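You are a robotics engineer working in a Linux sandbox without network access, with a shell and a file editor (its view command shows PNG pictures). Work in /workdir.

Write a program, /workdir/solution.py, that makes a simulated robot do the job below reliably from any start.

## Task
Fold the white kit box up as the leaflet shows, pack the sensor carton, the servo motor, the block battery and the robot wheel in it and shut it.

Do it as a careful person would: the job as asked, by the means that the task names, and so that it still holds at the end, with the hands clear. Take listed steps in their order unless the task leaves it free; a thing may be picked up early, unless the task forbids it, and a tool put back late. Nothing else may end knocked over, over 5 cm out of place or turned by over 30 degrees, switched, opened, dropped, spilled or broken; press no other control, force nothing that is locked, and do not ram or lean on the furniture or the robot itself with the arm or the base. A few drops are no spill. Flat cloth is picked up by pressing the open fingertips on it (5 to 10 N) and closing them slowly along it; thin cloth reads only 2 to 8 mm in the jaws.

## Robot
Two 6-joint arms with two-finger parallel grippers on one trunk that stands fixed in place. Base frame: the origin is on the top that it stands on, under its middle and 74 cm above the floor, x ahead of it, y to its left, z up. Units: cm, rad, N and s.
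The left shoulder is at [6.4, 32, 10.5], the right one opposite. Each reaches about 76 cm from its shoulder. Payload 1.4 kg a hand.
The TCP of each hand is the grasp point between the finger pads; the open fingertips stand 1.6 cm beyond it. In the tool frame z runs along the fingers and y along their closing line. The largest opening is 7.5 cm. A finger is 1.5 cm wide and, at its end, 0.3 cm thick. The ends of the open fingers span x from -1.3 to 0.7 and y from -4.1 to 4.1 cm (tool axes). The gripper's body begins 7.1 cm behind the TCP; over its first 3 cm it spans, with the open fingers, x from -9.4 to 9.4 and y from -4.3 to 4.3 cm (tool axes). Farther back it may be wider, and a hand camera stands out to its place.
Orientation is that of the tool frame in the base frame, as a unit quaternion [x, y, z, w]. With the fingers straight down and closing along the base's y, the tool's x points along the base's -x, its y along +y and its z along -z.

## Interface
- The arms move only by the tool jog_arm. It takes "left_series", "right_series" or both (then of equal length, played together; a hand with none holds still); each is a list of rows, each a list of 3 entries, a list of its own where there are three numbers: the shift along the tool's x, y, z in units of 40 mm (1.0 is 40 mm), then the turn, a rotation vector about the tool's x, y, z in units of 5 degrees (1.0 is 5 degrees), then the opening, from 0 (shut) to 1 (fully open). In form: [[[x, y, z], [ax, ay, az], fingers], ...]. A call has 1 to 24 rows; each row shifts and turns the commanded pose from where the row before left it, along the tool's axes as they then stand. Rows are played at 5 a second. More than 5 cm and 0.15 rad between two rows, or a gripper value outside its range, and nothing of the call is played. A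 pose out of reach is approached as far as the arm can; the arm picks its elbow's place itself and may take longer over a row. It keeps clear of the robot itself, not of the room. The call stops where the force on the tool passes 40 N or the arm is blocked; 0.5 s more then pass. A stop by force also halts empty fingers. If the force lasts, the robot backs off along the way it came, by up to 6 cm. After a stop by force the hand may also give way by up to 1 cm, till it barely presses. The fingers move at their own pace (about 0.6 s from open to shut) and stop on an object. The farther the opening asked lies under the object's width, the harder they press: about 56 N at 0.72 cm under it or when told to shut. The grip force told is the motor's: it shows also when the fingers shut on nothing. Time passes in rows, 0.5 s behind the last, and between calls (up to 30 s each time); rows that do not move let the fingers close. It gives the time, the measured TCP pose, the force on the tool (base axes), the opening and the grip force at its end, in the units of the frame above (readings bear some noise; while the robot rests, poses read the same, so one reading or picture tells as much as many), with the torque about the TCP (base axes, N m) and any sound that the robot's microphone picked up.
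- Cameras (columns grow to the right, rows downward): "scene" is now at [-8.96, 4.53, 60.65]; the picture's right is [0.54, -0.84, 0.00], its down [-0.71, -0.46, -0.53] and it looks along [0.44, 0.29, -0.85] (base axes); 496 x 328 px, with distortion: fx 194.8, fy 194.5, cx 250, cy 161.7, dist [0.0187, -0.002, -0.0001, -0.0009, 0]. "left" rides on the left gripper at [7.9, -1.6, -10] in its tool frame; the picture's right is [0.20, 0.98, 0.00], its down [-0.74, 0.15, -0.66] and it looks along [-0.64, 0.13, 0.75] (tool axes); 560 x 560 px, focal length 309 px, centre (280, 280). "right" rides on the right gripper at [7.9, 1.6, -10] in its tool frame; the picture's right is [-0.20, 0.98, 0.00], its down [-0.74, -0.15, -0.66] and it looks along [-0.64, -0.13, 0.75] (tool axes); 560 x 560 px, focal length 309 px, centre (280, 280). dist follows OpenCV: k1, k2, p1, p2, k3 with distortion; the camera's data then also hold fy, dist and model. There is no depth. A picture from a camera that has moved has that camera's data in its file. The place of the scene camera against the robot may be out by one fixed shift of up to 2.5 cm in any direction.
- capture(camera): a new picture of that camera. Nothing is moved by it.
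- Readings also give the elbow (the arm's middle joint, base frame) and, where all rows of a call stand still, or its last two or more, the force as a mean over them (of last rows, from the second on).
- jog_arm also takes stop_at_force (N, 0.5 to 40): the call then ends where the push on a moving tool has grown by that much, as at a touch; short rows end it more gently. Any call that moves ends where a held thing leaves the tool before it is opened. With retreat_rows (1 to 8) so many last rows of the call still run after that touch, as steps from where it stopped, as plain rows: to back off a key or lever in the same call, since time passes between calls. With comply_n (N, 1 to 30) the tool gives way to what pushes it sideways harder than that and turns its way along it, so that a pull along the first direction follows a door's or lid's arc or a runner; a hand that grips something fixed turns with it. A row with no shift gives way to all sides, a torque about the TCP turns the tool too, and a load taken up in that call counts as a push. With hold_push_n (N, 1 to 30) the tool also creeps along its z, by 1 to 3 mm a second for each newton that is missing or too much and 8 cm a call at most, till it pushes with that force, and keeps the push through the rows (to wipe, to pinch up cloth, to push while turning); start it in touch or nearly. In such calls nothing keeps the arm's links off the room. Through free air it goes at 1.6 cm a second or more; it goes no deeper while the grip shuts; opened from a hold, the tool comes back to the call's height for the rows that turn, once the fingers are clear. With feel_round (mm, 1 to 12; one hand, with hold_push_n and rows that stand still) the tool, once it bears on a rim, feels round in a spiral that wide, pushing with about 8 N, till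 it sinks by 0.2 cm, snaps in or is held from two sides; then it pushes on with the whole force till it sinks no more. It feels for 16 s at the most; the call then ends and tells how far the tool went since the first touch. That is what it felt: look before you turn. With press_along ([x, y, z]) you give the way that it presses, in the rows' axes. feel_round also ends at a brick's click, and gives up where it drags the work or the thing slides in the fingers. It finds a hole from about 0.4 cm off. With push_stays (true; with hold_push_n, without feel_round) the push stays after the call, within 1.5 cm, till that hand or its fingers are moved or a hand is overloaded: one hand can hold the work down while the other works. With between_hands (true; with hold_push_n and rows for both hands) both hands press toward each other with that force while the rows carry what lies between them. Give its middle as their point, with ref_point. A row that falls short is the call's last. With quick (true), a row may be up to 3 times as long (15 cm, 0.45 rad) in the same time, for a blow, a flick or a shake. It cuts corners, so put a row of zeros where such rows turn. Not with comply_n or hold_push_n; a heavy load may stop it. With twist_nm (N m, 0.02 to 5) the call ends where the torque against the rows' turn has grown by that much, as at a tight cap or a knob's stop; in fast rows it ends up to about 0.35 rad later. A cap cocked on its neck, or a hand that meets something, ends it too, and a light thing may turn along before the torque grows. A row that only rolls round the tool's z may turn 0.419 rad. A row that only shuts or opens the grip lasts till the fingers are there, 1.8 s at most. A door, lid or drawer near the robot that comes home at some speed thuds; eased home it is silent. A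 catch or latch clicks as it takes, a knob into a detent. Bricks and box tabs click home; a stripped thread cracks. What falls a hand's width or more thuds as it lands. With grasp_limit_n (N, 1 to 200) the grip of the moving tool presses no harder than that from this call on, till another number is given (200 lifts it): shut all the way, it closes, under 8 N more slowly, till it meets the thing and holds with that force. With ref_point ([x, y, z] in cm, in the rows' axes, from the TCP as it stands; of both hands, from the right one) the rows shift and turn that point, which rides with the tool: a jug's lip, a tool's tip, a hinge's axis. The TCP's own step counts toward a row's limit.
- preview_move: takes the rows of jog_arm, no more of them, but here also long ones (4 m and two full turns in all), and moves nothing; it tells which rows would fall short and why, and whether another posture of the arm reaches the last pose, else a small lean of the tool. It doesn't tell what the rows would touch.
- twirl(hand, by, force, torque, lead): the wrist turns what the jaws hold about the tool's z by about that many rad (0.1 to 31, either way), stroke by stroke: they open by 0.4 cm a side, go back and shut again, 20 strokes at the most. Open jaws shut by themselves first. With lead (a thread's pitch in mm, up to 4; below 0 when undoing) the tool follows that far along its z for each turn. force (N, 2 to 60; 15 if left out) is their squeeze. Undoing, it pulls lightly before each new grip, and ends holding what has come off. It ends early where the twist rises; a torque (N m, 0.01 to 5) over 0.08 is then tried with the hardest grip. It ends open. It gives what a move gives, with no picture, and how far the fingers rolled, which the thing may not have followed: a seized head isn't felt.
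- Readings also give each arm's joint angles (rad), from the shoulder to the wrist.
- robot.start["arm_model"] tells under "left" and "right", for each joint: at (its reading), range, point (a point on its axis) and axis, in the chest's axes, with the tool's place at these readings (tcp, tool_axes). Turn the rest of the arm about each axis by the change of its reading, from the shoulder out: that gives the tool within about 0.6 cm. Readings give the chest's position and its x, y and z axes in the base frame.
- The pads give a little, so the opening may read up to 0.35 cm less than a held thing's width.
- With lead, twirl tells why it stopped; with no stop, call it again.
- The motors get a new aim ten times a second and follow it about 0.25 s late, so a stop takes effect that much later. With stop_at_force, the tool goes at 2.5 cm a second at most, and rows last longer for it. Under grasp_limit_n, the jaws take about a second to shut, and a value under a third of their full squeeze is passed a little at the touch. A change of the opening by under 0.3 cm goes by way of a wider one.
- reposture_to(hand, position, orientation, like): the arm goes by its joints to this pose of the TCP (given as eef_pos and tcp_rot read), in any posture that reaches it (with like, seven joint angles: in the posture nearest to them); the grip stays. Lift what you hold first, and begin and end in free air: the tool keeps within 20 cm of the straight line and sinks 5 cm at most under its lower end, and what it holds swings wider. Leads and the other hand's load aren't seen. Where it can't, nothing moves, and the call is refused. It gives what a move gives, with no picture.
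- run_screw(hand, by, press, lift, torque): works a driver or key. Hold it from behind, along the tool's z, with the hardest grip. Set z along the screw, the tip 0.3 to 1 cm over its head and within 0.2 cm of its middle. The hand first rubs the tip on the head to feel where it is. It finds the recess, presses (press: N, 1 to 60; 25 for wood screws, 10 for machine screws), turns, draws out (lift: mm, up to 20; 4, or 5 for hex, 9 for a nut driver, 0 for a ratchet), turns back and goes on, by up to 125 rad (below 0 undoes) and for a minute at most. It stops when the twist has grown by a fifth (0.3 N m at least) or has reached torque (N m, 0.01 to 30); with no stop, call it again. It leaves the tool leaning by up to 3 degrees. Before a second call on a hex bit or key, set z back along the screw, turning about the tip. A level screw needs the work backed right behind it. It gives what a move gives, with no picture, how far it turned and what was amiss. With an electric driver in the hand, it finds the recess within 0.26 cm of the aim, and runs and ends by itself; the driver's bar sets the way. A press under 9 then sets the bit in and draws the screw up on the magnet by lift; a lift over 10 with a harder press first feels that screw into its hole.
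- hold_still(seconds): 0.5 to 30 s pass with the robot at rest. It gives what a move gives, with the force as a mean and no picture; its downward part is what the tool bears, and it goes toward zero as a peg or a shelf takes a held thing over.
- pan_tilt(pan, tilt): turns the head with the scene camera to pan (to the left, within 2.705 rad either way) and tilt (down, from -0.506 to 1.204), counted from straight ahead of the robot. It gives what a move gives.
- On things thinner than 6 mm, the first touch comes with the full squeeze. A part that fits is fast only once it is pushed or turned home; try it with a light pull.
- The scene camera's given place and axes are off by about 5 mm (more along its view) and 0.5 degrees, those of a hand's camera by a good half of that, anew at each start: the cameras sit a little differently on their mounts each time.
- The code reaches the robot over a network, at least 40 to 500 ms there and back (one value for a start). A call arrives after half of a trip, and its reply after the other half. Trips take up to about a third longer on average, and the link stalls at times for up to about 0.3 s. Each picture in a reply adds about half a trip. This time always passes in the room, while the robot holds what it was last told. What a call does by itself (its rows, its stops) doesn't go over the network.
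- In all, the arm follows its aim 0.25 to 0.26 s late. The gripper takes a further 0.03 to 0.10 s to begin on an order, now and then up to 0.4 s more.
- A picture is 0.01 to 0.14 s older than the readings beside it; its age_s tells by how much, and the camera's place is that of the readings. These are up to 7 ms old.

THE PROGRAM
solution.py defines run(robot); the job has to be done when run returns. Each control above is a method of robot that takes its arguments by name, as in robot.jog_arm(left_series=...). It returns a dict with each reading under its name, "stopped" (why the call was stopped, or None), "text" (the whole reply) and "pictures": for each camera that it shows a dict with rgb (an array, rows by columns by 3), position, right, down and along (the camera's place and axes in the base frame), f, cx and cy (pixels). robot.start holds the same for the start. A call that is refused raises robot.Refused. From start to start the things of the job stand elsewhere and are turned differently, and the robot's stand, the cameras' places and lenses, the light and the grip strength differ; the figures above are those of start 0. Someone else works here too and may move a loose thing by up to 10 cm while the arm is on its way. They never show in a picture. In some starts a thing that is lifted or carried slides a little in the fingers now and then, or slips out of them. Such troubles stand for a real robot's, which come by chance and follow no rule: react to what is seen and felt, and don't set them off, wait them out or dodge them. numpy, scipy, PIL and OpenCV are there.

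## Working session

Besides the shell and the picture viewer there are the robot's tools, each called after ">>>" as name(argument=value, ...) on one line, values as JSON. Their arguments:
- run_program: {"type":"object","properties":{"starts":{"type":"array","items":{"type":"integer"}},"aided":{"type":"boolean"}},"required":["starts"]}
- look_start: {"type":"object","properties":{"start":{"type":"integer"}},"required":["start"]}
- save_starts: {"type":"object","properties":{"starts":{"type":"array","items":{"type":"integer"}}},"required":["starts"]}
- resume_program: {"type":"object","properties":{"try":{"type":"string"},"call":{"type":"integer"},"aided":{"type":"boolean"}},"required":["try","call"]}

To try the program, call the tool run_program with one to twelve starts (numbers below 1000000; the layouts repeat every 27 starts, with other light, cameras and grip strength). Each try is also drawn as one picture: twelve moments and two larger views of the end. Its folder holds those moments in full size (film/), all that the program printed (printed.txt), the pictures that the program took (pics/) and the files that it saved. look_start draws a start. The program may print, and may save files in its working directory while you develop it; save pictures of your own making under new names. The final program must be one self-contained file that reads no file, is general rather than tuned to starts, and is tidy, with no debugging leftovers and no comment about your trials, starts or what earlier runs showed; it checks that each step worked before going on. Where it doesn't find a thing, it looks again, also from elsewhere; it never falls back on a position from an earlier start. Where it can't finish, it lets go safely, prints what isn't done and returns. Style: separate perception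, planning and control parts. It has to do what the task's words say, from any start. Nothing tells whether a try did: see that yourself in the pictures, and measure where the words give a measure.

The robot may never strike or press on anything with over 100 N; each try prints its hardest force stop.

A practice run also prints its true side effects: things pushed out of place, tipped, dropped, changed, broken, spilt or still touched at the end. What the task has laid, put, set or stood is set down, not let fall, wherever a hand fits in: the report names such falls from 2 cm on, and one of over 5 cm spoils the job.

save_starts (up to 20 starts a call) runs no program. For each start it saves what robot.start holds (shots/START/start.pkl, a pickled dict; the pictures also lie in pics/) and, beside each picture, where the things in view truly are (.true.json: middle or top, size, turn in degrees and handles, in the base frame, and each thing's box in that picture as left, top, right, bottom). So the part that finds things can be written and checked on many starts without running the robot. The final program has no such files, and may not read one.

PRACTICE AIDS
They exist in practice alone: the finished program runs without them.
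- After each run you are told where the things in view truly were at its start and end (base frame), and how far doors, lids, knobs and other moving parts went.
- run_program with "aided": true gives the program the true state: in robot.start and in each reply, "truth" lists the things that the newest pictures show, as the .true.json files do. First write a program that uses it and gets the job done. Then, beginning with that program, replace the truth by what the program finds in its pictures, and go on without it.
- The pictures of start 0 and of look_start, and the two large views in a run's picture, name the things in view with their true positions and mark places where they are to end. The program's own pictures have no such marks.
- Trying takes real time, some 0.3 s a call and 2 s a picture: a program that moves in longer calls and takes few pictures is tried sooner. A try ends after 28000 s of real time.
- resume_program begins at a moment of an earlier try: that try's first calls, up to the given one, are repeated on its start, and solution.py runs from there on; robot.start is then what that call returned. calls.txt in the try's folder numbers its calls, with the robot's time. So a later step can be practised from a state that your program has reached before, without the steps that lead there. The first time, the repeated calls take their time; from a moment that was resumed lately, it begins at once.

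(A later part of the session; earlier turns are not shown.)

```bash
cd /workdir; cat src/c_plan.py src/c_zplanner.py
```

```text
# ======================================================================================================
# Planning
# ======================================================================================================

class Stop:
    """One stop of a hand's path: a point of the tool, its place, the tool's axes and the opening.

    With a force, the arm is aimed so far beyond the place that the point presses with that force.
    """

    def __init__(self, place, axes, opening, point=None, force=(0, 0, 0)):
        self.place, self.axes, self.opening = np.array(place, float), axes, opening
        self.point = fingertip(0, 0) if point is None else point
        self.force = np.array(force, float)

    @property
    def tcp(self):
        return self.place - self.axes @ self.point

    def but(self, **changes):
        return Stop(**{**vars(self), **changes})

    def shifted(self, by):
        return self.but(place=self.place + by)

    def backed(self, by):
        return self.but(place=self.place - by * self.axes[:, 2], force=np.zeros(3))

    def seen_from(self, origin, heading):
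        return self.but(place=origin + heading @ self.place, axes=heading @ self.axes, force=heading @ self.force)


def between(a, b, step=1.0, twist=0.1):
    """Stops along the straight way from a to b, without a."""
    start, w = a.tcp + a.axes @ b.point, to_rotvec(b.axes @ a.axes.T)
    n = int(np.ceil(max(np.linalg.norm(b.place - start) / step, np.linalg.norm(w) / twist,
                        abs(b.opening - a.opening) / 2.5, np.linalg.norm(b.force - a.force) / 5, 1)))
    return [Stop(start + t * (b.place - start), from_rotvec(t * w) @ a.axes, a.opening + t * (b.opening - a.opening),
                 b.point, a.force + t * (b.force - a.force)) for t in np.arange(1, n + 1) / n]


def through(stops, step=1.0, twist=0.1):
    return [stop for a, b in zip(stops, stops[1:]) for stop in between(a, b, step, twist)]


# Balls that fill a finger (from its inner face), the hand and its camera: x, y, z, radius.
FINGER_BALLS = np.array([(0.1, 0.1, 1.1, 0.5), (0, 0.2, -0.7, 0.6), (-1.8, 0.2, -0.8, 0.6),
                         (-0.2, 0.5, -2.8, 0.9), (-2.4, 0.5, -2.8, 0.9), (-4.6, 0.5, -3.1, 0.9)] +
                        [(x, 1.3, -5.7, 1.5) for x in (-8.1, -5.6, -3.1, -0.6)])
HAND_BALLS = np.array([(x, y, -8.4, 2.0) for x in (-7.5, -4.4, -1.2) for y in (-2.8, 2.8)] +
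                      [(-4.4, 0, -11.6, 3.8), (-4.4, 0, -16.6, 3.8), (0.5, 0, -12, 2), (4.2, 0.8, -12, 1.8), (8.3, 1.6, -10.7, 2.4)])
TIP_BALLS, BLADE_BALLS = 6, 12
MAST_RADIUS = 4.2


def arm_balls(hand, q, opening):
    """Centres and radii of balls that fill an arm; the fingertips come first."""
    points, axes, p, R = arm_chain(hand, q)
    fingers = np.repeat(FINGER_BALLS, 2, 0)
    balls = np.vstack([fingers, HAND_BALLS * [1, -SIDE[hand], 1, 1]])
    local = np.broadcast_to(balls[:, :3], (*np.shape(opening), len(balls), 3)).copy()
    local[..., :len(fingers), 1] = (fingers[:, 1] + np.asarray(opening)[..., None] / 2) * np.resize([1, -1], len(fingers))
    links = [points[4] + 7.2 * SIDE[hand] * axes[4], (points[3] + points[4]) / 2]
    links += [points[3] + t * (points[2] - points[3]) for t in np.linspace(0, 1, 6)]
    links += [points[2] + t * (points[1] - points[2]) for t in np.linspace(0.2, 1, 5)]
    centres = np.concatenate([p[..., None, :] + local @ np.swapaxes(R, -1, -2), np.stack(links, -2)], -2)
    return centres, np.r_[balls[:, 3], 3.8, 4.4, 4.4, [3.8] * 10]


class Solid:
    """A convex body, given by its faces."""

    def __init__(self, corners):
        self.faces = np.unique(ConvexHull(corners).equations.round(4), axis=0)

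    def distance(self, points):
        return functools.reduce(np.maximum, (points @ face[:3] + face[3] for face in self.faces))


def raised_panels(states, names=tuple(PANELS)):
    """The panels that stand off the table in any of these states of the box, each with its placement."""
    found = {}
    for angles in states:
        for name in names:
            R, t = placement(name, angles)
            corners = PANELS[name].outline @ R[:, :2].T + t
            if corners[:, 2].max() > 0.35:
                found[name, corners.round(1).tobytes()] = PANELS[name], R, t, corners.min(0), corners.max(0)
    return list(found.values())


def card_clearance(centres, radii, panels, enough=3.0):
    """The least room between these panels and each set of balls in the box frame."""
    points, sizes = centres.reshape(-1, 3), np.broadcast_to(radii, centres.shape[:-1]).ravel()
    gaps = np.full(len(points), enough)
    low = np.flatnonzero(points[:, 2] - sizes < max([high[2] for *_, high in panels], default=0) + enough)
    points, sizes = points[low], sizes[low]
    for panel, R, t, lowest, highest in panels:
        near = np.flatnonzero(np.maximum(lowest - points, points - highest).max(1) < sizes + enough)
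        local = (points[near] - t) @ R
        beside = (local[:, :2] @ panel.normals.T - (panel.outline * panel.normals).sum(1)).max(1, initial=0)
        gaps[low[near]] = np.minimum(gaps[low[near]], np.hypot(beside, local[:, 2] - CARD / 2) - CARD / 2 - sizes[near])
    return gaps.reshape(centres.shape[:-1]).min(-1, initial=enough)


def body_clearance(hand, centres, radii):
    """Room toward the mast, the arm's own upper arm and its foot."""
    own = len(radii) - 11
    hand_balls, upper_arm = (centres[..., :own, :], radii[:own]), (centres[..., -4:, :], np.array([4, 4.5, 5.5, 7]))
    foot = np.hypot(np.linalg.norm(centres[..., :own, :2] - shoulder(hand)[:2], axis=-1), np.maximum(centres[..., :own, 2] - 8, 0))
    return np.min([(np.linalg.norm(centres[..., :2], axis=-1) - MAST_RADIUS - radii).min(-1),
                   mutual_clearance(hand_balls, upper_arm), (foot - radii[:own] - 6).min(-1)], 0)


def mutual_clearance(a, b):
    squares = (a[0] ** 2).sum(-1)[..., :, None] + (b[0] ** 2).sum(-1)[..., None, :] - 2 * a[0] @ np.swapaxes(b[0], -1, -2)
    return (np.sqrt(np.maximum(squares, 0)) - a[1][:, None] - b[1]).min((-1, -2))


class Room:
    """What the arms have to keep clear of."""

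    def __init__(self, estimate):
        self.estimate, self.solids, self.walls, self.table_edges = estimate, {}, [], []

    def table_margin(self, points):
        return np.min([points[..., :2] @ edge[:2] + edge[2] for edge in self.table_edges] + [0 * points[..., 0] + 50], 0)

    def card_room(self, points):
        """Room for card at these points toward the things that stand about, and toward the robot's feet."""
        things = [points[..., :2] @ wall[:2] + wall[2] for wall in self.walls] + [solid.distance(points) for solid in self.solids.values()]
        feet = [np.linalg.norm(points[..., :2] - foot[:2], axis=-1) - 5 for foot in (0 * X, shoulder('left'), shoulder('right'))]
        return np.min(things + [0 * points[..., 0] + 50], 0), np.min(feet, 0)

    def fixed_clearance(self, centres, radii):
        """Room toward the table, the walls and the things that stand about."""
        gaps = [centres[..., 2] - CARD] + [centres[..., :2] @ wall[:2] + wall[2] for wall in self.walls]
        return (np.min(gaps + [solid.distance(centres) for solid in self.solids.values()], 0) - radii).min(-1)

    def box_clearance(self, centres, radii, panels):
        return card_clearance((centres - self.estimate.origin) @ self.estimate.heading, radii, panels)

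    def clearance(self, hand, q, opening, other, panels):
        balls = arm_balls(hand, q, opening)
        return np.min([self.fixed_clearance(*balls), body_clearance(hand, *balls) + 1, self.box_clearance(*balls, panels),
                       mutual_clearance(balls, other) - 0.5], 0)

    def route(self, hand, start, goal, opening, other, margin=2.0):
        """Joint angles by way of which an arm gets from start to goal through free air, or None."""
        rng, scale = np.random.default_rng(0), np.array([30, 30, 25, 20, 17, 10])
        clearance = functools.partial(self.clearance, hand, opening=opening, other=other, panels=raised_panels([self.estimate.angles]))
        ends = clearance(np.array([start, goal]))

        def free(a, b):
            q = np.linspace(a, b, int(np.linalg.norm((b - a) * scale) / 1.5) + 2)
            needed = np.minimum(margin, np.min([gap - 0.3 + 0.1 * np.linalg.norm((q - end) * scale, axis=1)
                                                for gap, end in zip(ends, (start, goal))], 0))
            return (clearance(q) >= needed).all()

        if free(start, goal):
            return [goal]
        for count, spread in ((120, 0.3), (400, 0.6)):
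            q = start + rng.uniform(-0.1, 1.1, (count, 1)) * (goal - start) + rng.normal(0, spread, (count, 6)) - [0, 0.15, 0.15, 0, 0, 0]
            lifted = [inverse(hand, p + way * d, R)[0] for p, R in (forward(hand, start), forward(hand, goal))
                      for way in (Z, -R[:, 2]) for d in (3, 7)]
            q = np.clip(np.vstack([lifted, q]), JOINT_MIN + 0.06, JOINT_MAX - 0.06)
            q = np.vstack([start, goal, q[clearance(q) > margin]])
            lengths = np.linalg.norm((q[:, None] - q) * scale, axis=-1) + 3
            checked = set()
            for _ in range(250):
                cost, before = dijkstra(lengths ** 1.1, indices=0, return_predecessors=True)
                if np.isinf(cost[1]):
                    break
                path = [1]
                while path[-1]:
                    path.append(before[path[-1]])
                for a, b in zip(path, path[1:]):
                    if (a, b) not in checked and not free(q[a], q[b]):
                        lengths[a, b] = lengths[b, a] = 0
                        break
                    checked.add((a, b))
                else:
                    return [q[i] for i in path[-2::-1]]
        return None


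class Planner:
    """Chooses the hand and the way to do a fold, and where the other hand holds the box down meanwhile."""

    ENOUGH, LEAST, MOST_LAG = 1.5, 0.3, 12.0

    def __init__(self, estimate, room):
        self.estimate, self.room, self.rng = estimate, room, np.random.default_rng(0)

    def reach(self, hand, tcp, axes, force):
        """For tool poses in the box frame: the joints' true angles, their aims under the load, and their margin."""
        heading = self.estimate.heading
        tcp, axes = self.estimate.origin + tcp @ heading.T, heading @ axes
        (q, margin), read = inverse(hand, tcp, axes), self.estimate.joints_for(hand, tcp, axes)
        points, joint_axes, _, _ = arm_chain(hand, q)
        torques = np.stack([(np.cross(a, tcp - c) * (force @ heading.T)).sum(-1) for c, a in zip(points, joint_axes)], -1)
        give = torques / 100 / JOINT_STIFFNESS
        slack = np.min([read - JOINT_MIN, JOINT_MAX - read, read + give - JOINT_MIN, JOINT_MAX - read - give], (0, -1))
        lag = np.linalg.norm(forward(hand, q + give)[0] - tcp, axis=-1)
        return np.stack([q, read + give]), np.min([10 * margin + 0.5, 10 * slack, self.MOST_LAG - lag], 0)

    def space(self, hand, q, opening, panels, skip):
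        """The room that the arm has at these angles and aims, and the balls that it then fills."""
        centres, radii = arm_balls(hand, q, opening)
        return np.min([self.room.fixed_clearance(centres[0, :, BLADE_BALLS:], radii[BLADE_BALLS:]),
                       body_clearance(hand, centres, radii).min(0),
                       self.room.box_clearance(centres[0, :, skip:], radii[skip:], panels)], 0), centres, radii

    def ways(self, task):
        """The ways in which a hand can follow one of a task's paths, best first: worth, hand, option, balls."""
        paths = task.paths
        if not paths:
            return []
        stops, ends = [stop for *_, path in paths for stop in path], np.cumsum([len(path) for *_, path in paths])
        tcp, axes, opening, force = (np.array([getattr(stop, key) for stop in stops]) for key in ('tcp', 'axes', 'opening', 'force'))
        panels, found = raised_panels([task.still]), []
        for hand in task.hands:
            q, margin = self.reach(hand, tcp, axes, force)
            for (cost, option, _), a, b in zip(paths, np.r_[0, ends], ends):
                if margin[a:b].min() > self.LEAST:
                    gaps, centres, radii = self.space(hand, q[:, a:b], opening[a:b], panels, task.touching)
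                    safety = min(margin[a:b].min(), gaps.min() + task.slack, self.ENOUGH)
                    if safety > self.LEAST:
                        found.append((safety - cost, hand, option, (np.vstack(centres[:, ::2]), radii)))
        return sorted(found, key=lambda way: -way[0])

    def holds(self, hand, task):
        """All ways for a hand to hold the box down for a task, best first: worth, places, axes, points and balls."""
        places, axes, points, cost = (np.concatenate(parts) for parts in zip(*map(hold_options, task.hold_on)))
        tcp, on_wall = places - np.einsum('nij,nj->ni', axes, points), places[0, 2] > 1
        q, margin = self.reach(hand, tcp, axes, -task.hold_force * Z)
        margin = np.minimum(margin, self.reach(hand, tcp + (1.5 if on_wall else 6) * Z, axes, 0 * Z)[1])
        ok = np.flatnonzero((margin > self.LEAST) & (self.room.table_margin(self.estimate.origin + places @ self.estimate.heading.T) > 2.5))
        gaps, centres, radii = self.space(hand, q[:, ok], 0.0, raised_panels(task.states, LID_PARTS if on_wall else PANELS), 0)
        safety = np.min([margin[ok], gaps, centres[0, :, TIP_BALLS:BLADE_BALLS, 2].min(1) - 0.7], 0)
        worth = np.minimum(safety, self.ENOUGH) - cost[ok] - 0.03 * np.linalg.norm(places[ok] - task.near, axis=1)
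        order = [i for i in np.argsort(-worth) if safety[i] > self.LEAST]
        balls = np.concatenate(centres[:, order, BLADE_BALLS:-4], 1), np.tile(radii[BLADE_BALLS:-4], 2)
        return worth[order], places[ok][order], axes[ok][order], points[ok][order], balls

    def with_holder(self, ways, task):
        """The best of these ways together with a place for the other hand."""
        best, holds = (-np.inf, None), {}
        for worth, hand, option, (centres, radii) in ways:
            if OTHER[hand] not in holds:
                holds[OTHER[hand]] = self.holds(OTHER[hand], task)
            value, places, axes, points, (held, sizes) = holds[OTHER[hand]]
            swept = centres[:, BLADE_BALLS:-4].reshape(-1, 3), np.tile(radii[BLADE_BALLS:-4], len(centres))
            hopeful = np.flatnonzero(worth + value > best[0] + 0.05)
            thick, heavy = swept[1] > 3, sizes > 3
            coarse = mutual_clearance((held[hopeful][:, heavy], sizes[heavy]), (swept[0][thick][::3], swept[1][thick][::3]))
            for chunk in np.array_split(hopeful[coarse > 1.3], max(1, (coarse > 1.3).sum() // 30)):
                if not len(chunk) or worth + value[chunk[0]] < best[0] + 0.05:
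                    break
                gap = mutual_clearance((held[chunk], sizes), swept) - 1.3
                total = np.where(gap > 0, worth + value[chunk] + np.minimum(gap / 1.5 - self.ENOUGH, 0), -np.inf)
                i = chunk[total.argmax()]
                if total.max() > best[0]:
                    best = total.max(), (hand, option, Stop(places[i], axes[i], 0.0, points[i], -task.hold_force * Z))
        return best

    def choose(self, task):
        """The worth of the best way to do a task, and that way: hand, option and the other hand's hold."""
        if any(self.room.table_margin(self.estimate.origin + self.estimate.heading @ point) < 1.5 for point in task.backed):
            return -np.inf, None
        ways = self.ways(task)
        if task.sequel:
            sequels = [task.sequel(*way[1:3]) for way in ways]
            worths = {key: self.choose(sequel)[0] for key, sequel in {sequel.key: sequel for sequel in sequels}.items()}
            ways = sorted(((way[0] + min(worths[sequel.key] - 2, 0) / 2, *way[1:]) for way, sequel in zip(ways, sequels)
                           if np.isfinite(worths[sequel.key])), key=lambda way: -way[0])
        if task.hold_on:
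            return self.with_holder(ways, task)
        return (ways[0][0], (*ways[0][1:3], None)) if ways else (-np.inf, None)

    def grips(self, hand, part, others):
        """The ways in which a hand can take a part up from among others, each with a cost."""
        found, solids, panels = [], [Solid(other.corners()) for other in others], raised_panels([self.estimate.angles])
        for option in itertools.product(range(0, 360, 30 if part.round else 90), (0, -15, 15, -30, 30)):
            grip = part.grip(*option).seen_from(part.place, part.axes)
            q = self.estimate.joints_for(hand, grip.tcp + np.outer((0, 3, Pack.HEIGHT), Z), np.array([grip.axes] * 3))
            centres, radii = arm_balls(hand, q, grip.opening)
            reach = 10 * min(inverse(hand, grip.tcp + Pack.HEIGHT * Z, grip.axes)[1], np.minimum(q - JOINT_MIN, JOINT_MAX - q).min())
            room = min(self.room.fixed_clearance(centres[:, BLADE_BALLS:], radii[BLADE_BALLS:]).min(), body_clearance(hand, centres, radii).min(),
                       self.room.box_clearance(centres, radii, panels).min())
            gap = min([(solid.distance(centres) - radii).min() for solid in solids] + [1])
            if min(reach, room) > self.LEAST:
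                found.append((abs(option[1]) / 40 + max(1 - reach, 0) + 1.5 * max(0.5 - gap, 0), option))
        return found

    def outlooks(self, hand, focus, distances, other, count=3000):
        """Random free postures in which a hand's camera has this point in view above the fingers."""
        rng = np.random.default_rng(self.rng.integers(1 << 30))
        R = turn(Z, rng.uniform(0, 2 * np.pi, count)) @ turn(Y, rng.uniform(0, 1, count) + np.pi) @ turn(Z, rng.uniform(0, 2 * np.pi, count))
        ray = unit(np.c_[rng.uniform(-0.45, 0.45, count), rng.uniform(-0.55, -0.3, count), np.ones(count)]) @ CAMERA_AXES[hand].T
        p = focus - np.einsum('nij,nj->ni', R, CAMERA_PLACE[hand] + rng.uniform(*distances, (count, 1)) * ray)
        q = self.estimate.joints_for(hand, p, R)
        steep = np.einsum('nj,nj->n', R[:, 2], ray) < -0.65
        ok = np.flatnonzero((inverse(hand, p, R)[1] > 0.05) & (np.minimum(q - JOINT_MIN, JOINT_MAX - q).min(1) > 0.1) & steep)
        ok = ok[self.room.clearance(hand, q[ok], 4.0, other, raised_panels([self.estimate.angles])) > 2.5]
        return q[ok], p[ok], R[ok]

    def viewpoint(self, hand, hinges, now, other):
        """A posture, not far from the present one, from which the box and these hinges show well."""
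        placed, estimate = fold(self.estimate.angles), self.estimate
        focus = np.mean([PANELS[name].outline.mean(0) @ placed[name][0][:, :2].T + placed[name][1] for name in hinges] or [-3 * X], 0)
        q, p, R = self.outlooks(hand, estimate.origin + estimate.heading @ (0.75 * focus), (22, 30), other)
        effort = np.linalg.norm((q - now) * [1.5, 1.5, 1.2, 1, 1, 0.5], axis=1)
        costs = {}
        for i in np.argsort(effort)[:120:4]:
            view = View.planned(hand, p[i], R[i])
            hide_own_hand(view, p[i], R[i], 0.0)
            view.hide_balls(*other)
            doubt, points = estimate.doubt_after(view, hand, q[i], hinges)
            costs[i] = doubt + 300 / (points + 1) + effort[i] / 4
        return q[min(costs, key=costs.get)] if costs else None

    def worth_at(self, pose, tasks):
        """How well each of these tasks goes with the box at this pose, up to the first that does not go."""
        estimate = copy.copy(self.estimate)
        estimate.x = np.r_[estimate.x[:36], pose]
        planner, worths = copy.copy(self), []
        planner.estimate, planner.room = estimate, copy.copy(self.room)
        planner.room.estimate = estimate
        for task in tasks:
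            worth = planner.choose(task)[0] - self.ENOUGH * bool(task.hold_on)
            if worth < task.least_worth:
                break
            worths.append(worth)
        return worths


class Moves:
    """The poses on the table to which the box can be slid from where it is, and the ways there."""

    AXES = np.arange(12, 39, 2), np.arange(-34, 35, 2), np.radians(np.arange(0, 360, 10))
    SWEET_SPOT = np.array([26, 0])

    def __init__(self, estimate, room):
        self.room, self.now, self.poses = room, estimate.x[36:].copy(), np.stack(np.meshgrid(*self.AXES, indexing='ij'), -1).reshape(-1, 3)
        placed = fold(estimate.angles)
        rim = np.vstack([np.linspace(panel.outline, np.roll(panel.outline, 1, 0), 4)[1:].reshape(-1, 2) @ placed[name][0][:, :2].T + placed[name][1]
                         for name, panel in PANELS.items()])
        rim = rim[np.unique((rim / [2, 2, 6]).round(), axis=0, return_index=True)[1]]
        things, feet = (gaps.min(-1) for gaps in room.card_room(self.placed(rim)))
        self.footing = room.table_margin(self.placed(PANELS['bottom'].outline @ np.eye(2, 3))).min(-1)
        self.free = (things > 2) & (feet > 0.5) & (self.footing > 1)
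        toll = 1 + 15 * np.maximum(2 - things, 0) + 2 * np.maximum(1.5 - feet, 0) + 2 * np.maximum(-1 - self.footing, 0)
        toll += np.maximum(np.hypot(self.poses[:, 0] - 24, self.poses[:, 1] / 2.2) - 9, 0) / 2
        index = np.arange(len(self.poses)).reshape([len(axis) for axis in self.AXES])
        links = []
        for step in itertools.product((-1, 0, 1), repeat=3):
            a, b = index.ravel(), np.roll(index, step, (0, 1, 2)).ravel()
            length = self.apart(self.poses[a], self.poses[b])
            links.append(np.c_[length * (toll[a] + toll[b]) / 2, a, b][length < 5])
        cost, a, b = np.vstack(links).T
        self.cost, self.before = dijkstra(coo_matrix((cost, (a.astype(int), b.astype(int)))), return_predecessors=True,
                                          indices=self.apart(self.poses, self.now).argmin())

    @staticmethod
    def apart(a, b):
        return np.hypot(np.linalg.norm((a - b)[..., :2], axis=-1), 24 * np.sin((a - b)[..., 2] / 2))

    def placed(self, points):
        return points @ np.swapaxes(turn(Z, self.poses[:, 2]), 1, 2) + (self.poses * [1, 1, 0])[:, None]

    def promising(self, tasks):
        """Well spread poses, those first that bring the work between the arms at the least effort."""
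        work = self.placed(np.mean([task.near for task in tasks], 0)[None])[:, 0, :2]
        facing = turn(Z, self.poses[:, 2]) @ np.mean([task.facing for task in tasks], 0)
        cost = np.linalg.norm((work - self.SWEET_SPOT) / [4, 8], axis=1) - 2 * facing[:, 0] + self.cost / 60
        backed = [point for task in tasks for point in task.backed]
        cost[~self.free | (self.room.table_margin(self.placed(np.array([0 * X] + backed))).min(1) < 2.5)] = np.inf
        while np.isfinite(cost.min()):
            best = cost.argmin()
            yield best
            distance = self.apart(self.poses, self.poses[best])
            cost += np.where(distance < 3, np.inf, 1.5 * np.exp(-(distance / 7) ** 2))

    def way_to(self, goal):
        """The poses on the way to a goal, in the box's present frame."""
        nodes = [goal]
        while self.before[nodes[-1]] >= 0:
            nodes.append(self.before[nodes[-1]])
        way = np.vstack([self.now, self.poses[nodes[-2::-1] or [goal]]]) - self.now
        way[:, 2] = np.unwrap(way[:, 2])
        way[1:-1] = (way[:-2] + way[1:-1] + way[2:]) / 3
        return way[1:] @ turn(Z, self.now[2])
```

```bash
cd /workdir; cat src/c_shapes.py
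```

```text
# ------------------------------------------------------------------------------------------------------
# The hands' paths for each fold, in the box frame. A path is a list of legs, each a list of stops: the
# first leg leads from a hover to just short of the card, the last one away from it.
# ------------------------------------------------------------------------------------------------------

CREASE = 1.7  # N cm that each cm of a crease resists with, once it is bent by ELASTIC degrees
ELASTIC = 14


def level(degrees):
    return np.array([np.cos(np.radians(degrees)), np.sin(np.radians(degrees)), 0])


def hanging(blades, lean=(0, 0, 0)):
    """Tool axes with the fingers down and their blades toward `blades`; the wrist then leans by `lean` degrees."""
    return from_rotvec(np.radians(skew(Z) @ lean)) @ frame(-Z, skew(Z) @ blades)


def leans(along, across, out):
    """Leans of the wrist along the direction `out` and across it."""
    return [a * out + b * np.cross(Z, out) for a in along for b in across]


def flank(axes, direction, opening, finger):
    """The line along a finger, or along both shut fingers, that leads in this direction.

    Gives its end at the tip, in the tool frame, and its slope toward the tip, in the box frame.
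    """
    points = []
    for z, back, thick in FINGER_SECTIONS[:2]:
        half = np.array([(FINGER_FRONT - back) / 2, thick / (1 + abs(finger)), 0])
        rim = half * (direction @ axes)
        middle = np.array([FINGER_FRONT - half[0], finger * (opening + thick) / 2, z])
        points.append(middle + half * rim / np.hypot(np.linalg.norm(rim), 0.1 * half[0]))
    slope = points[0] - points[1]
    return points[0], axes @ slope / slope[2]


def push_on(name, angles, rim, inward, bite, axes, force=0.0, gap=0.0, opening=0.0, finger=0):
    """A finger on the outside of a panel, `bite` past the place `rim` on its edge (as the blank lies flat)."""
    R, t = placement(name, angles)
    outside = -R[:, 2]
    point, slope = flank(axes, -outside, opening, finger)
    off_face = max(slope @ outside, 0)
    away = unit(outside - slope * off_face / (slope @ slope))
    depth = slope if off_face > 0 else R @ inward + R @ np.cross(inward, Z) * (slope @ R @ np.cross(inward, Z))
    place = R @ [*rim, 0] + t + bite * depth + gap * away
    place[2] = max(place[2], np.clip(0.36 * (R @ [*rim, 0] + t)[2], 0.25, 0.6))
    return Stop(place, axes, opening, point, -force * away)


def tip_on(name, angles, spot, axes, force=0.0, gap=0.0, opening=0.0, finger=0):
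    """A fingertip on the outside of a panel, at this spot (as the blank lies flat)."""
    R, t = placement(name, angles)
    return Stop(R @ [*spot, -gap] + t, axes, opening, flank(axes, R[:, 2], opening, finger)[0], force * R[:, 2])


def pinch_on(name, angles, spot, axes, opening=0.0):
    """The fingertips on both faces of a panel, at this spot (as the blank lies flat)."""
    R, t = placement(name, angles)
    return Stop(R @ [*spot, CARD / 2] + t, axes, opening)


def from_above(stop, height):
    return stop.but(place=stop.place * [1, 1, 0] + max(height, stop.place[2] + 1.5) * Z, force=np.zeros(3))


HOLD_SPOTS = {'bottom': ((-4, 0, 2, 4), (-5, 0, 5)), 'front wall': ((9,), (-4, 0, 4)), 'back wall': ((-9,), (-4, 0, 4)),
              'lid': ((-13.5, -17.5, -21), (-4.5, 0, 4.5))}


@functools.cache
def hold_options(name):
    """Where a hand can press the box down by this panel: places, tool axes, points of the tool, and costs.

    A flat panel is pressed with the fingertips, the top of a standing wall with the sloping backs of the fingers.
    """
    if name in WALLS:
        out, point = name[1] * Y, np.array([-1.2, 0, 0.95])
        spots = [(u, name[1] * HALF_WIDTH, WALL + CARD / 2) for u in (1.5, 3, 4.2)]
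        axes = [turn(Y, np.radians(sway)) @ hanging(turn(Z, np.radians(yaw)) @ out, lean * turn(Z, np.radians(yaw)) @ out)
                for lean in (32, 43) for sway in (-20, 0, 20) for yaw in (-40, -20, 0, 20, 40)]
        costs = [1.5 * abs(a[2, 1]) + 0.8 * abs(a[0, 2]) + abs(a[2, 2] + 0.73) for a in axes]
    elif name == 'wall top':
        spots, point = [(HALF_LENGTH - 0.55, v, WALL + 0.5) for v in (-6.5, -5, -3.5, 3.5, 5, 6.5)], np.array([-1.2, 0, 0.95])
        ways = [(level(yaw + half), sway) for half in (0, 180) for yaw in (-60, -45, -25, 0, 25, 45, 60) for sway in (-25, 0, 25)]
        axes = [turn(way, np.radians(sway)) @ hanging(way, (45 if way[0] < 0 else 39) * way) for way, sway in ways]
        costs = [abs(sway) / 60 + 1 - abs(way[0]) for way, sway in ways]
    else:
        spots, point = list(itertools.product(*HOLD_SPOTS[name], [CARD])), fingertip(0, 0)
        tilts = [0 * X] + [size * level(way) for size in (15, 30, 42) for way in range(0, 360, 30)]
        axes = [hanging(level(yaw), lean) for lean in tilts for yaw in range(0, 360, 45)]
        costs = [0.8 * (1 + a[2, 2]) for a in axes]
    return np.repeat(spots, len(axes), 0), np.tile(axes, (len(spots), 1, 1)), np.tile(point, (len(spots) * len(axes), 1)), np.tile(costs, len(spots))


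def way_into(hold):
    """The stops from a hover to a hold."""
    light = hold.but(force=np.zeros(3))
    if hold.place[2] > 1:
        return [light.shifted(1.5 * Z + 4 * np.sign(hold.place[1]) * Y), light.shifted(Z), light, hold]
    return [from_above(light, 6), light.shifted(0.7 * Z), light, hold]


class Task:
    """One piece of work on the box: the options for the working hand, each with a cost, and the path of each.

    `outcome` has the angles that hinges are expected to be left at, with their spreads.
    """

    hold_on, hold_force, options, backed, least_worth, touching, hands = (), 20, (), (), -0.6, BLADE_BALLS, HANDS
    slack, dwell, sequel = 0.0, 0, None

    def __init__(self, angles, name):
        self.name, self.outcome = name, {}
        self.angles = self.still = dict(angles)
        self.states, self.near, self.facing = [self.angles], np.zeros(3), np.zeros(3)

    def legs(self, *option):
        raise NotImplementedError

    @property
    def after(self):
        return {**self.angles, **{name: angle for name, (angle, _) in self.outcome.items()}}

    def paths(self):
        return [(cost, option, [stop for leg in self.legs(*option) for stop in leg[:-1:3] + leg[-1:]]) for cost, option in self.options]


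# Panels with a free edge: a place on the crease, the way out from it, and how far the edge lies.
LEAVES = {'inner wall': ((11.7, 0), X, 4.7), 'flap': ((-23.63, 0), -X, 3.85)}
LEAVES.update({('side', s): ((0, 8.15 * s), s * Y, 4.69) for s in (1, -1)})
LEAVES.update({('wing', s): ((-18.9, 7.72 * s), s * Y, 3.82) for s in (1, -1)})


class EdgeLift(Task):
    """One finger pins the card short of a crease while the other lifts the edge beyond it by friction.

    The squeeze that lifts is bounded by the friction of the pinning finger, which therefore presses hard.
    """

    FIRST_PRESS, PUSH, SPAN = 18, 5, 6.9
    EFFORTS = (25, 20), (27, 22), (26, 17), (28, 25)  # the press and the squeeze, try after try
    press = EFFORTS[0][0]
    touching, least_worth = 0, 0

    @staticmethod
    def due(angles, name, tries):
        return sum(angles[hinge] for hinge in FRONT_PARTS) < 9 if name == 'inner wall' else angles[name] < 11

    def __init__(self, angles, name):
        super().__init__(angles, name)
        crease, self.out, self.length = LEAVES[name]
        self.hinges = ('wall top', name) if name == 'inner wall' else (name,)
        self.start, self.end = max(sum(angles[hinge] for hinge in self.hinges), 0), 43 if name in WALLS else 53
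        self.outcome = {hinge: (0.4 * self.end / len(self.hinges), 9) for hinge in self.hinges}
        self.inset = self.SPAN - self.length
        self.anchor = self.near = np.array([*crease, CARD]) - self.inset * self.out
        self.backed, self.still = [self.anchor + self.SPAN * self.out], {**angles, **{hinge: 0 for hinge in self.hinges}}
        free = 3.5 if name in WALLS or name == 'flap' else 1.6
        self.options = [(abs(sway) / 12 + abs(along) / 30, (finger, sway, along))
                        for finger in (1, -1) for sway in (0, -5, 5, -10, 10) for along in (0, -free, free)]

    def edge(self, angle):
        a = np.radians(angle)
        return np.array([self.inset + self.length * np.cos(a), self.length * np.sin(a)]) + CARD / 2 * np.array([np.sin(a), -1 - np.cos(a)])

    def legs(self, finger, sway, along):
        def stop(tilt, opening, press=0.0, share=0.0, shut=False):
            axes = turn(self.out, np.radians(sway)) @ frame(self.out * np.sin(tilt) - Z * np.cos(tilt), self.out * finger)
            between_tips = finger * opening * share * Y
            return Stop(self.anchor + along * np.cross(Z, self.out) + axes @ between_tips, axes, spans[-1] - 1.2 if shut else min(opening, FULL_OPENING),
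                        fingertip(-finger, opening) + between_tips, -press * Z - self.PUSH * shut * self.out)

        flat = np.arctan2(-CARD, self.edge(self.start)[0])
        bite = self.edge(self.start) @ [-np.sin(flat), np.cos(flat)]
        edges = [self.edge(angle) for angle in np.arange(self.start, self.end + 1, 3)]
        tilts = [np.arctan2(e[1], e[0]) - np.arcsin(bite / np.linalg.norm(e)) for e in edges]
        spans = [e @ [np.cos(tilt), np.sin(tilt)] for e, tilt in zip(edges, tilts)]
        ready, seated, free = stop(flat, FULL_OPENING), flat - 0.012, stop(tilts[-1], FULL_OPENING)
        pinned = stop(seated, FULL_OPENING, self.FIRST_PRESS, 0.15)
        gripping = [stop(seated, spans[0], press, 0.15, True) for press in np.linspace(self.FIRST_PRESS, self.press, 3)]
        braced = [pinned.but(force=pinned.force - push * self.out) for push in np.arange(1, self.PUSH + 0.1, 0.8)]
        return [[ready.shifted(6 * Z), ready.shifted(0.6 * Z)], through([ready.shifted(0.6 * Z), ready, pinned]) + braced, gripping[:1], gripping[1:],
                [stop(tilt, span, self.press, 0, True) for tilt, span in zip(tilts[1:], spans[1:])],
                [stop(tilts[-1], spans[-1] + more, press) for more, press in ((0.3, 20), (0.7, 15), (1.1, 9), (1.1, 4))] +
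                [free.shifted(0.3 * Z), free.shifted(4 * Z)]]


class Overbend(Task):
    """Takes a panel that is off the table far past upright, so that it springs back to about upright."""

    @staticmethod
    def due(angles, name, tries):
        return angles[name] < (70 if name in WALLS else (96 if name == 'flap' else 90) - 2 * max(tries - 2, 0))

    def __init__(self, angles, name):
        super().__init__(angles, name)
        self.end, rest, self.hold_on, self.dwell = (143, 85, ('bottom',), 22) if name in WALLS else (172, 102, ('lid',), 12)
        self.outcome = {name: (rest, 12)}
        crease, self.out, self.length = LEAVES[name]
        self.width = np.ptp(PANELS[name].outline @ np.cross(self.out, Z)[:2])
        self.near, self.rim = np.array([*crease, 0]), crease + self.length * self.out[:2]
        self.states = [{**angles, name: angle} for angle in np.linspace(angles[name], self.end, 5)]
        scoop = np.interp(angles[name], (12, 45), (28, 15))
        self.options = [(abs(out - scoop) / 40 + abs(across) / 80 + (blades % 180 > 0) / 10, (blades, out, across))
                        for blades in range(0, 181, 45) for out in (8, 18, 28) for across in (-30, -15, 0, 15, 30)]

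    def legs(self, blades, out, across):
        def at(angle, **how):
            beside, lean = np.cross(self.out, Z), np.interp(angle, (50, 130), (out, min(out, 15)))
            axes = hanging(turn(Z, np.radians(blades)) @ beside, lean * self.out + across * beside)
            return push_on(self.name, {**self.angles, self.name: angle}, self.rim, -self.out, 1.25, axes, **how)

        start, torque = self.angles[self.name], CREASE * self.width
        levers = (15, 70, 100), (0.6 * self.length, self.length, self.length - 0.9)
        arc = [at(a, force=torque * min(1, 0.25 + (a - start) / max(start, ELASTIC + 0.6 * start)) / np.interp(a, *levers))
               for a in np.linspace(start, self.end, int((self.end - start) / 8) + 2)]
        back = [at(a, force=torque * share / self.length) for a, share in np.linspace((self.end, 0.7), (85, 0), 6)[1:]]
        touch, clear = at(start), at(70, gap=0.8)
        ready = touch.shifted(2.2 * self.out)
        return [[from_above(ready.shifted(self.out), 7), ready], between(ready, touch, 0.8), arc, back + [clear, from_above(clear, 7)]]


class EarFold(Task):
    """A fingertip sweeps an ear round. It pushes low and leans off the card, so that the side hardly tilts."""

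    hold_force, end = 14, 162

    @staticmethod
    def due(angles, name, tries):
        return angles[name] < 68

    def __init__(self, angles, name):
        super().__init__(angles, name)
        self.mirror, side = np.array([1 if name in FRONT_EARS else -1, name[1], 0]), ('side', name[1])
        self.outcome = {name: (84, 12), side: (angles[side], 6)}
        self.states = [{**angles, name: angle} for angle in np.linspace(angles[name], self.end, 6)]
        self.hold_on, self.near = ('bottom', 'back wall' if self.mirror[0] > 0 else 'front wall'), 3 * self.mirror
        self.facing = self.mirror * X
        self.options = [(np.linalg.norm(lean) / 50 + abs(blades) / 200, (blades, lean))
                        for blades in (0, 15, -15) for lean in leans((-10, 5, 20), (-15, 0, 15), X)]

    def legs(self, blades, lean):
        def at(angle, **how):
            angles, toward, leaning = {**self.angles, self.name: angle}, level(blades) * self.mirror, lean * self.mirror
            outside = -placement(self.name, angles)[0][:, 2]
            overhang = np.degrees(np.arctan(flank(hanging(toward, leaning), -outside, 0, 0)[1] @ outside))
            leaning = leaning + max(0, overhang + np.interp(angle, (50, 90, 140), (6, -6, 2))) * unit(outside * [1, 1, 0])
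            return tip_on(self.name, angles, (10.8, 8.85) * self.mirror[:2], hanging(toward, leaning), **how)

        start, rest = self.angles[self.name], max(self.end / 2, self.angles[self.name])
        arc = [at(a, force=a / 60) for a in np.linspace(start, self.end, int((self.end - start) / 9) + 2)]
        ready, clear = at(start, gap=1.3), at(rest - 10, gap=0.6)
        return [[from_above(ready, 7), ready], arc, [at(a) for a in np.linspace(self.end - 10, rest, 7)] + [clear, from_above(clear, 7)]]


class FrontRoll(Task):
    """Rolls front wall, wall top and inner wall up over the ears, and squeezes them into a double wall.

    Once the front wall stands, one finger pushes the inner wall over and down while the other comes to back the front wall.
    """

    hold_on, hold_force, least_worth = ('bottom',), 22, -0.2
    options = [(abs(v) / 8 + (across / 35) ** 2 + abs(out - 26) / 30, (blades, v, out, across))
               for blades in (1, -1) for v in (-2, 0, 2) for out in (20, 28) for across in (-30, -15, 0, 15, 30)]
    # The leading fingertip's u and z, the share of the lean that is left, the opening, and the push along u and z.
    OVER_AND_DOWN = ((5.6, 7.5, 1, 4.4, -4, -1.5), (4.8, 7.0, 1, 4.2, -3.5, -4), (4.2, 6.3, 1, 3.7, -2.7, -5.5), (3.8, 5.3, 1, 3.5, -2, -7),
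                     (3.7, 4.2, 0.9, 3.8, -1.5, -8), (4.0, 3.1, 0.5, 3.2, -0.5, -7), (4.7, 2.2, 0.1, 2.2, 0, -3))

    @staticmethod
    def due(angles, name, tries):
        return min(angles[hinge] for hinge in FRONT_PARTS) < 65

    def __init__(self, angles, name):
        super().__init__(angles, name)
        self.outcome = dict.fromkeys(FRONT_PARTS, (90, 3))
        self.states, self.near = [self.raised(wall) for wall in np.linspace(angles['front wall'], 90, 5)], np.array([-4, 0, 0])
        self.still = {**angles, **dict.fromkeys(FRONT_PARTS, 0)}

    def sequel(self, hand, option):
        return FrontLatch(self.angles, hand, *option[:2], option[3])

    def raised(self, wall):
        give = min((wall - self.angles['front wall']) / 2, 8)
        return {**self.angles, 'front wall': wall, **{name: self.angles[name] + give for name in FRONT_PARTS[1:]}}

    def legs(self, blades, v, out, across):
        def axes(share):
            return hanging(blades * Y, share * out * X + across * Y)

        def at(wall, **how):
            return push_on('inner wall', self.raised(wall), (16.4, v), -X, np.interp(wall, (10, 50), (1.3, 2)), axes(1),
                           opening=np.interp(wall, (20, 60), (0, 4.4)), finger=finger, **how)

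        finger, start = -int(np.sign(axes(1)[0, 1])), self.angles['front wall']
        up = [at(wall, force=np.interp(wall - start, (0, 8, 70), (1.5, 4, 3))) for wall in np.linspace(start, 84, int(abs(84 - start) / 5) + 2)]
        over = [Stop((u, v, z), axes(share), opening, fingertip(finger, opening), (along, 0, down))
                for u, z, share, opening, along, down in self.OVER_AND_DOWN if u < max(up[-1].place[0], 4.75)]
        ready = at(start, gap=2.2)
        return [[from_above(ready, 7), ready], [at(start, gap=1.1)] + up + through(up[-1:] + over, 0.6),
                [FrontLatch.pinch(blades, v, across)] * 3]


class FrontLatch(Task):
    """One hand keeps the double wall together while the other presses its top down, till the tabs catch."""

    hold_on, hold_force = ('wall top',), 26

    def __init__(self, angles, hand, blades, v, across):
        super().__init__({**angles, **dict.fromkeys(FRONT_PARTS, 90)}, 'wall top')
        self.still, self.near, self.hands, self.key = {}, HALF_LENGTH * X, (hand,), (hand, blades, v)
        self.options = [(abs(lean - across) / 80, (blades, v, lean)) for lean in (-40, -30, -15, 0, 15, 30, 40)]

    @staticmethod
    def pinch(blades, v, across):
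        return Stop([HALF_LENGTH - 0.36, v, 2.2], hanging(blades * Y, across * Y), 0.0)

    def legs(self, *option):
        return [[self.pinch(*option)]]


class LidLift(Task):
    """Takes a standing wing between the fingers and lifts the lid by it, so far that it stays off the table.

    Where the hand turns less than the lid does, the wing pivots between the pads.
    """

    hold_on, hold_force = ('bottom',), 22
    options = [((first - last) / 70, (s, first, last)) for s in (1, -1) for first in (-40, -25, -10, 5) for last in {first, -40, -55} if last <= first]

    @staticmethod
    def due(angles, name, tries):
        return angles['back wall'] < 11

    def __init__(self, angles, name):
        super().__init__(angles, name)
        self.near, self.outcome = np.array([-3, 0, 0]), {'back wall': (20, 8), 'lid': (1, 5)}
        self.states = [{**angles, 'back wall': wall, 'lid': lid} for wall, lid in np.linspace((angles['back wall'], angles['lid']), (48, 7), 11)]

    def legs(self, s, first, last):
        stops, bend = [], {('wing', s): np.clip(self.angles['wing', s], 90, 105)}
        for angles, lean in zip(self.states, np.radians(np.linspace(first, last, len(self.states)))):
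            wing = placement(('wing', s), {**angles, **bend})[0]
            axes = frame(wing @ [-np.sin(lean), -s * np.cos(lean), 0], -s * wing[:, 2])
            lift = placement('lid', angles)[0][:, 2] * min(len(stops), 2.5)
            stops.append(pinch_on(('wing', s), {**angles, **bend}, (-18.5, 9.2 * s), axes).but(force=lift))
        ready, rest = stops[0].but(opening=3.0), stops[4].but(force=np.zeros(3))
        free = rest.but(opening=3.0)
        return [[from_above(ready, 7), ready], stops[:1] * 2, stops, stops[-2:4:-1] + [rest, free, free, free.backed(5)]]


class LidSwing(Task):
    """A finger behind the lid brings the back wall upright and swings the lid on, till both have turned by `end`.

    It pushes upward as much as it can: a level push would bend the lid's crease before that of the back wall.
    """

    HELD_TILL = 138
    hold_on, dwell = ('bottom',), 6
    options = [(abs(v) / 10 + abs(across) / 60 + abs(out - 42) / 50 + (blades % 180 > 0) / 5, (blades, v, out, across))
               for blades in range(0, 181, 45) for v in (-4, 0, 4) for out in (30, 42) for across in (-35, -18, 0, 18, 35)]

    @staticmethod
    def due(angles, name, tries):
        return angles['back wall'] < 33

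    def __init__(self, angles, name, end=106):
        super().__init__(angles, name)
        self.outcome = {'back wall': (45, 10), 'lid': (3, 8)}
        self.start, self.end, self.near = angles['back wall'] + angles['lid'], end, np.array([-2, 0, 0])
        self.states = [self.swung(total) for total in np.linspace(self.start, min(end, self.HELD_TILL), 8)]

    def swung(self, total):
        wall = min(total - self.angles['lid'] - min((total - self.start) / 2, 8), 90)
        return {**self.angles, 'back wall': wall, 'lid': total - wall}

    def at(self, total, option, **how):
        blades, v, out, across = option
        axes = hanging(turn(Z, np.radians(blades)) @ Y, -np.interp(total, (70, 130), (out, 20)) * X + across * Y)
        return push_on('lid', self.swung(total), (-23.63, v), X, np.interp(total, (20, 85, 110, 180), (2.2, 5, 5, 2.5)), axes, **how)

    def arc(self, start, end, option, **how):
        return [self.at(total, option, **how) for total in np.linspace(start, end, int(abs(end - start) / 4) + 2)]

    def approach(self, option):
        ready = self.at(self.start, option, gap=1.3)
        return [from_above(ready.backed(4), 7), ready.backed(4), ready]

    def legs(self, *option):
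        clear = self.at(45, option, gap=1.5)
        return [self.approach(option), self.arc(self.start, self.end, option, force=2),
                self.arc(self.end, 45, option)[1::2] + [clear, clear.backed(5)]]


class LidShut(LidSwing):
    hold_on = WALLS

    @staticmethod
    def due(angles, name, tries):
        return angles['back wall'] + angles['lid'] < 174

    def __init__(self, angles, name):
        super().__init__(angles, name, 180)
        self.outcome = {'back wall': (90, 3), 'lid': (88, 8)}

    def legs(self, *option):
        shut = self.at(180, option, force=8)
        return [self.approach(option), self.arc(self.start, self.HELD_TILL, option, force=2),
                self.arc(self.HELD_TILL, 178, option, force=2)[1:], [self.at(180, option, force=5), shut, shut],
                [self.at(180, option), from_above(shut, 9)]]


class Slide(Task):
    """Takes a wall between the fingers and slides the box through these poses, given in its own present frame."""

    def __init__(self, angles, poses, walls=(*WALLS, 'front wall')):
        super().__init__(angles, 'box')
        self.poses, self.still = poses, {}
        walls = [name for name in walls if angles[name] > 60]
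        self.options = [(abs(lean) / 40 + 0.2 * (name != 'front wall'), (name, blades, lean))
                        for name in walls for blades in (1, -1) for lean in (-30, -15, 0, 15, 30)]

    def legs(self, name, blades, lean):
        along, middle = (Y, (HALF_LENGTH - 0.35) * X) if name == 'front wall' else (X, name[1] * (HALF_WIDTH + 0.1) * Y)
        grip = Stop(middle + 2.4 * Z - blades * along, hanging(blades * along, lean * along), 0.0)
        way = [grip.seen_from(np.array([u, v, 0.2]), turn(Z, yaw)) for u, v, yaw in self.poses]
        ready, down = grip.but(opening=4.0), way[-1].shifted(-0.2 * Z)
        free = down.but(opening=3.5)
        return [[from_above(ready, 7), ready], [grip, grip], through([grip] + way, 1.5, 0.08) + [down], [free, free, from_above(free, 7)]]


class Square(Slide):
    """Sets a side upright by shutting the fingers on it."""

    @staticmethod
    def due(angles, name, tries):
        return abs(angles[name] - 90) > (13 if tries else 5)

    def __init__(self, angles, name):
        super().__init__({**angles, name: 90}, np.zeros((1, 3)), [name])
        self.name, self.outcome = name, {name: (87, 4)}


class Part:
    """A part to pack, as last seen: the middle of its underside and its axes, length first, in the base frame."""

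    def __init__(self, name, place, yaw):
        self.name, self.place, self.axes = name, np.array(place, float), turn(Z, yaw)
        self.size, self.slot = (np.array(values) for values in PARTS[name])
        self.round = self.size[0] == self.size[1]

    def across(self, yaw):
        return self.size[0] if yaw % 180 else self.size[1]

    def grip(self, yaw, lean):
        """The stop that takes it, in its own frame, with the fingers still open."""
        return Stop(0.45 * Z, hanging(level(yaw), lean * level(yaw)), min(self.across(yaw) + 2.4, FULL_OPENING))

    def corners(self):
        return self.place + (self.size * list(itertools.product((-0.5, 0.5), (-0.5, 0.5), (0, 1)))) @ self.axes.T


class Pack(Task):
    """Sets a part down at its place in the box, with its length across the box."""

    HEIGHT, touching, least_worth, slack = 7.6, 0, -0.6, 0.6

    def __init__(self, angles, part, hand, grips):
        super().__init__(angles, part.name)
        self.part, self.hands = part, (hand,)
        turns = range(0, 360, 30) if part.round else (90, 270)
        self.options = [(cost + 0.3 * abs(level(yaw + by)[1]), (yaw, lean, by)) for cost, (yaw, lean) in grips for by in turns]

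    def legs(self, yaw, lean, by):
        grip = self.part.grip(yaw, lean)
        free = grip.seen_from(np.array([*self.part.slot, CARD]), turn(Z, np.radians(by))).but(opening=self.part.across(yaw) + 0.7)
        down = free.but(opening=free.opening - 1.9)
        return [[from_above(down, self.HEIGHT), down.shifted(1.2 * Z)], through([down.shifted(1.2 * Z), down, down.but(force=-3 * Z)], 0.4),
                [down, free, free, free, from_above(free, self.HEIGHT)]]


# The folds before packing, stage by stage. The panels of one stage may be taken in any order.
STAGES = ((WALLS, (EdgeLift, Overbend)), (('inner wall',), (EdgeLift,)), (FRONT_EARS + BACK_EARS, (EarFold,)), (WALLS, (Square,)),
          (('front wall',), (FrontRoll,)), (LID_EDGES, (EdgeLift, Overbend)), (('back wall',), (LidLift, LidSwing)))


def agenda(angles, stages, first, tries):
    """The tasks that are left of these stages, beginning with the panel `first`."""
    for names, kinds in stages:
        for name, kind in itertools.product(sorted(names, key=lambda name: name != first), kinds):
            if kind.due(angles, name, tries[name] if names is stages[0][0] else 0):
                task = kind(angles, name)
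                angles = task.after
                yield task
```

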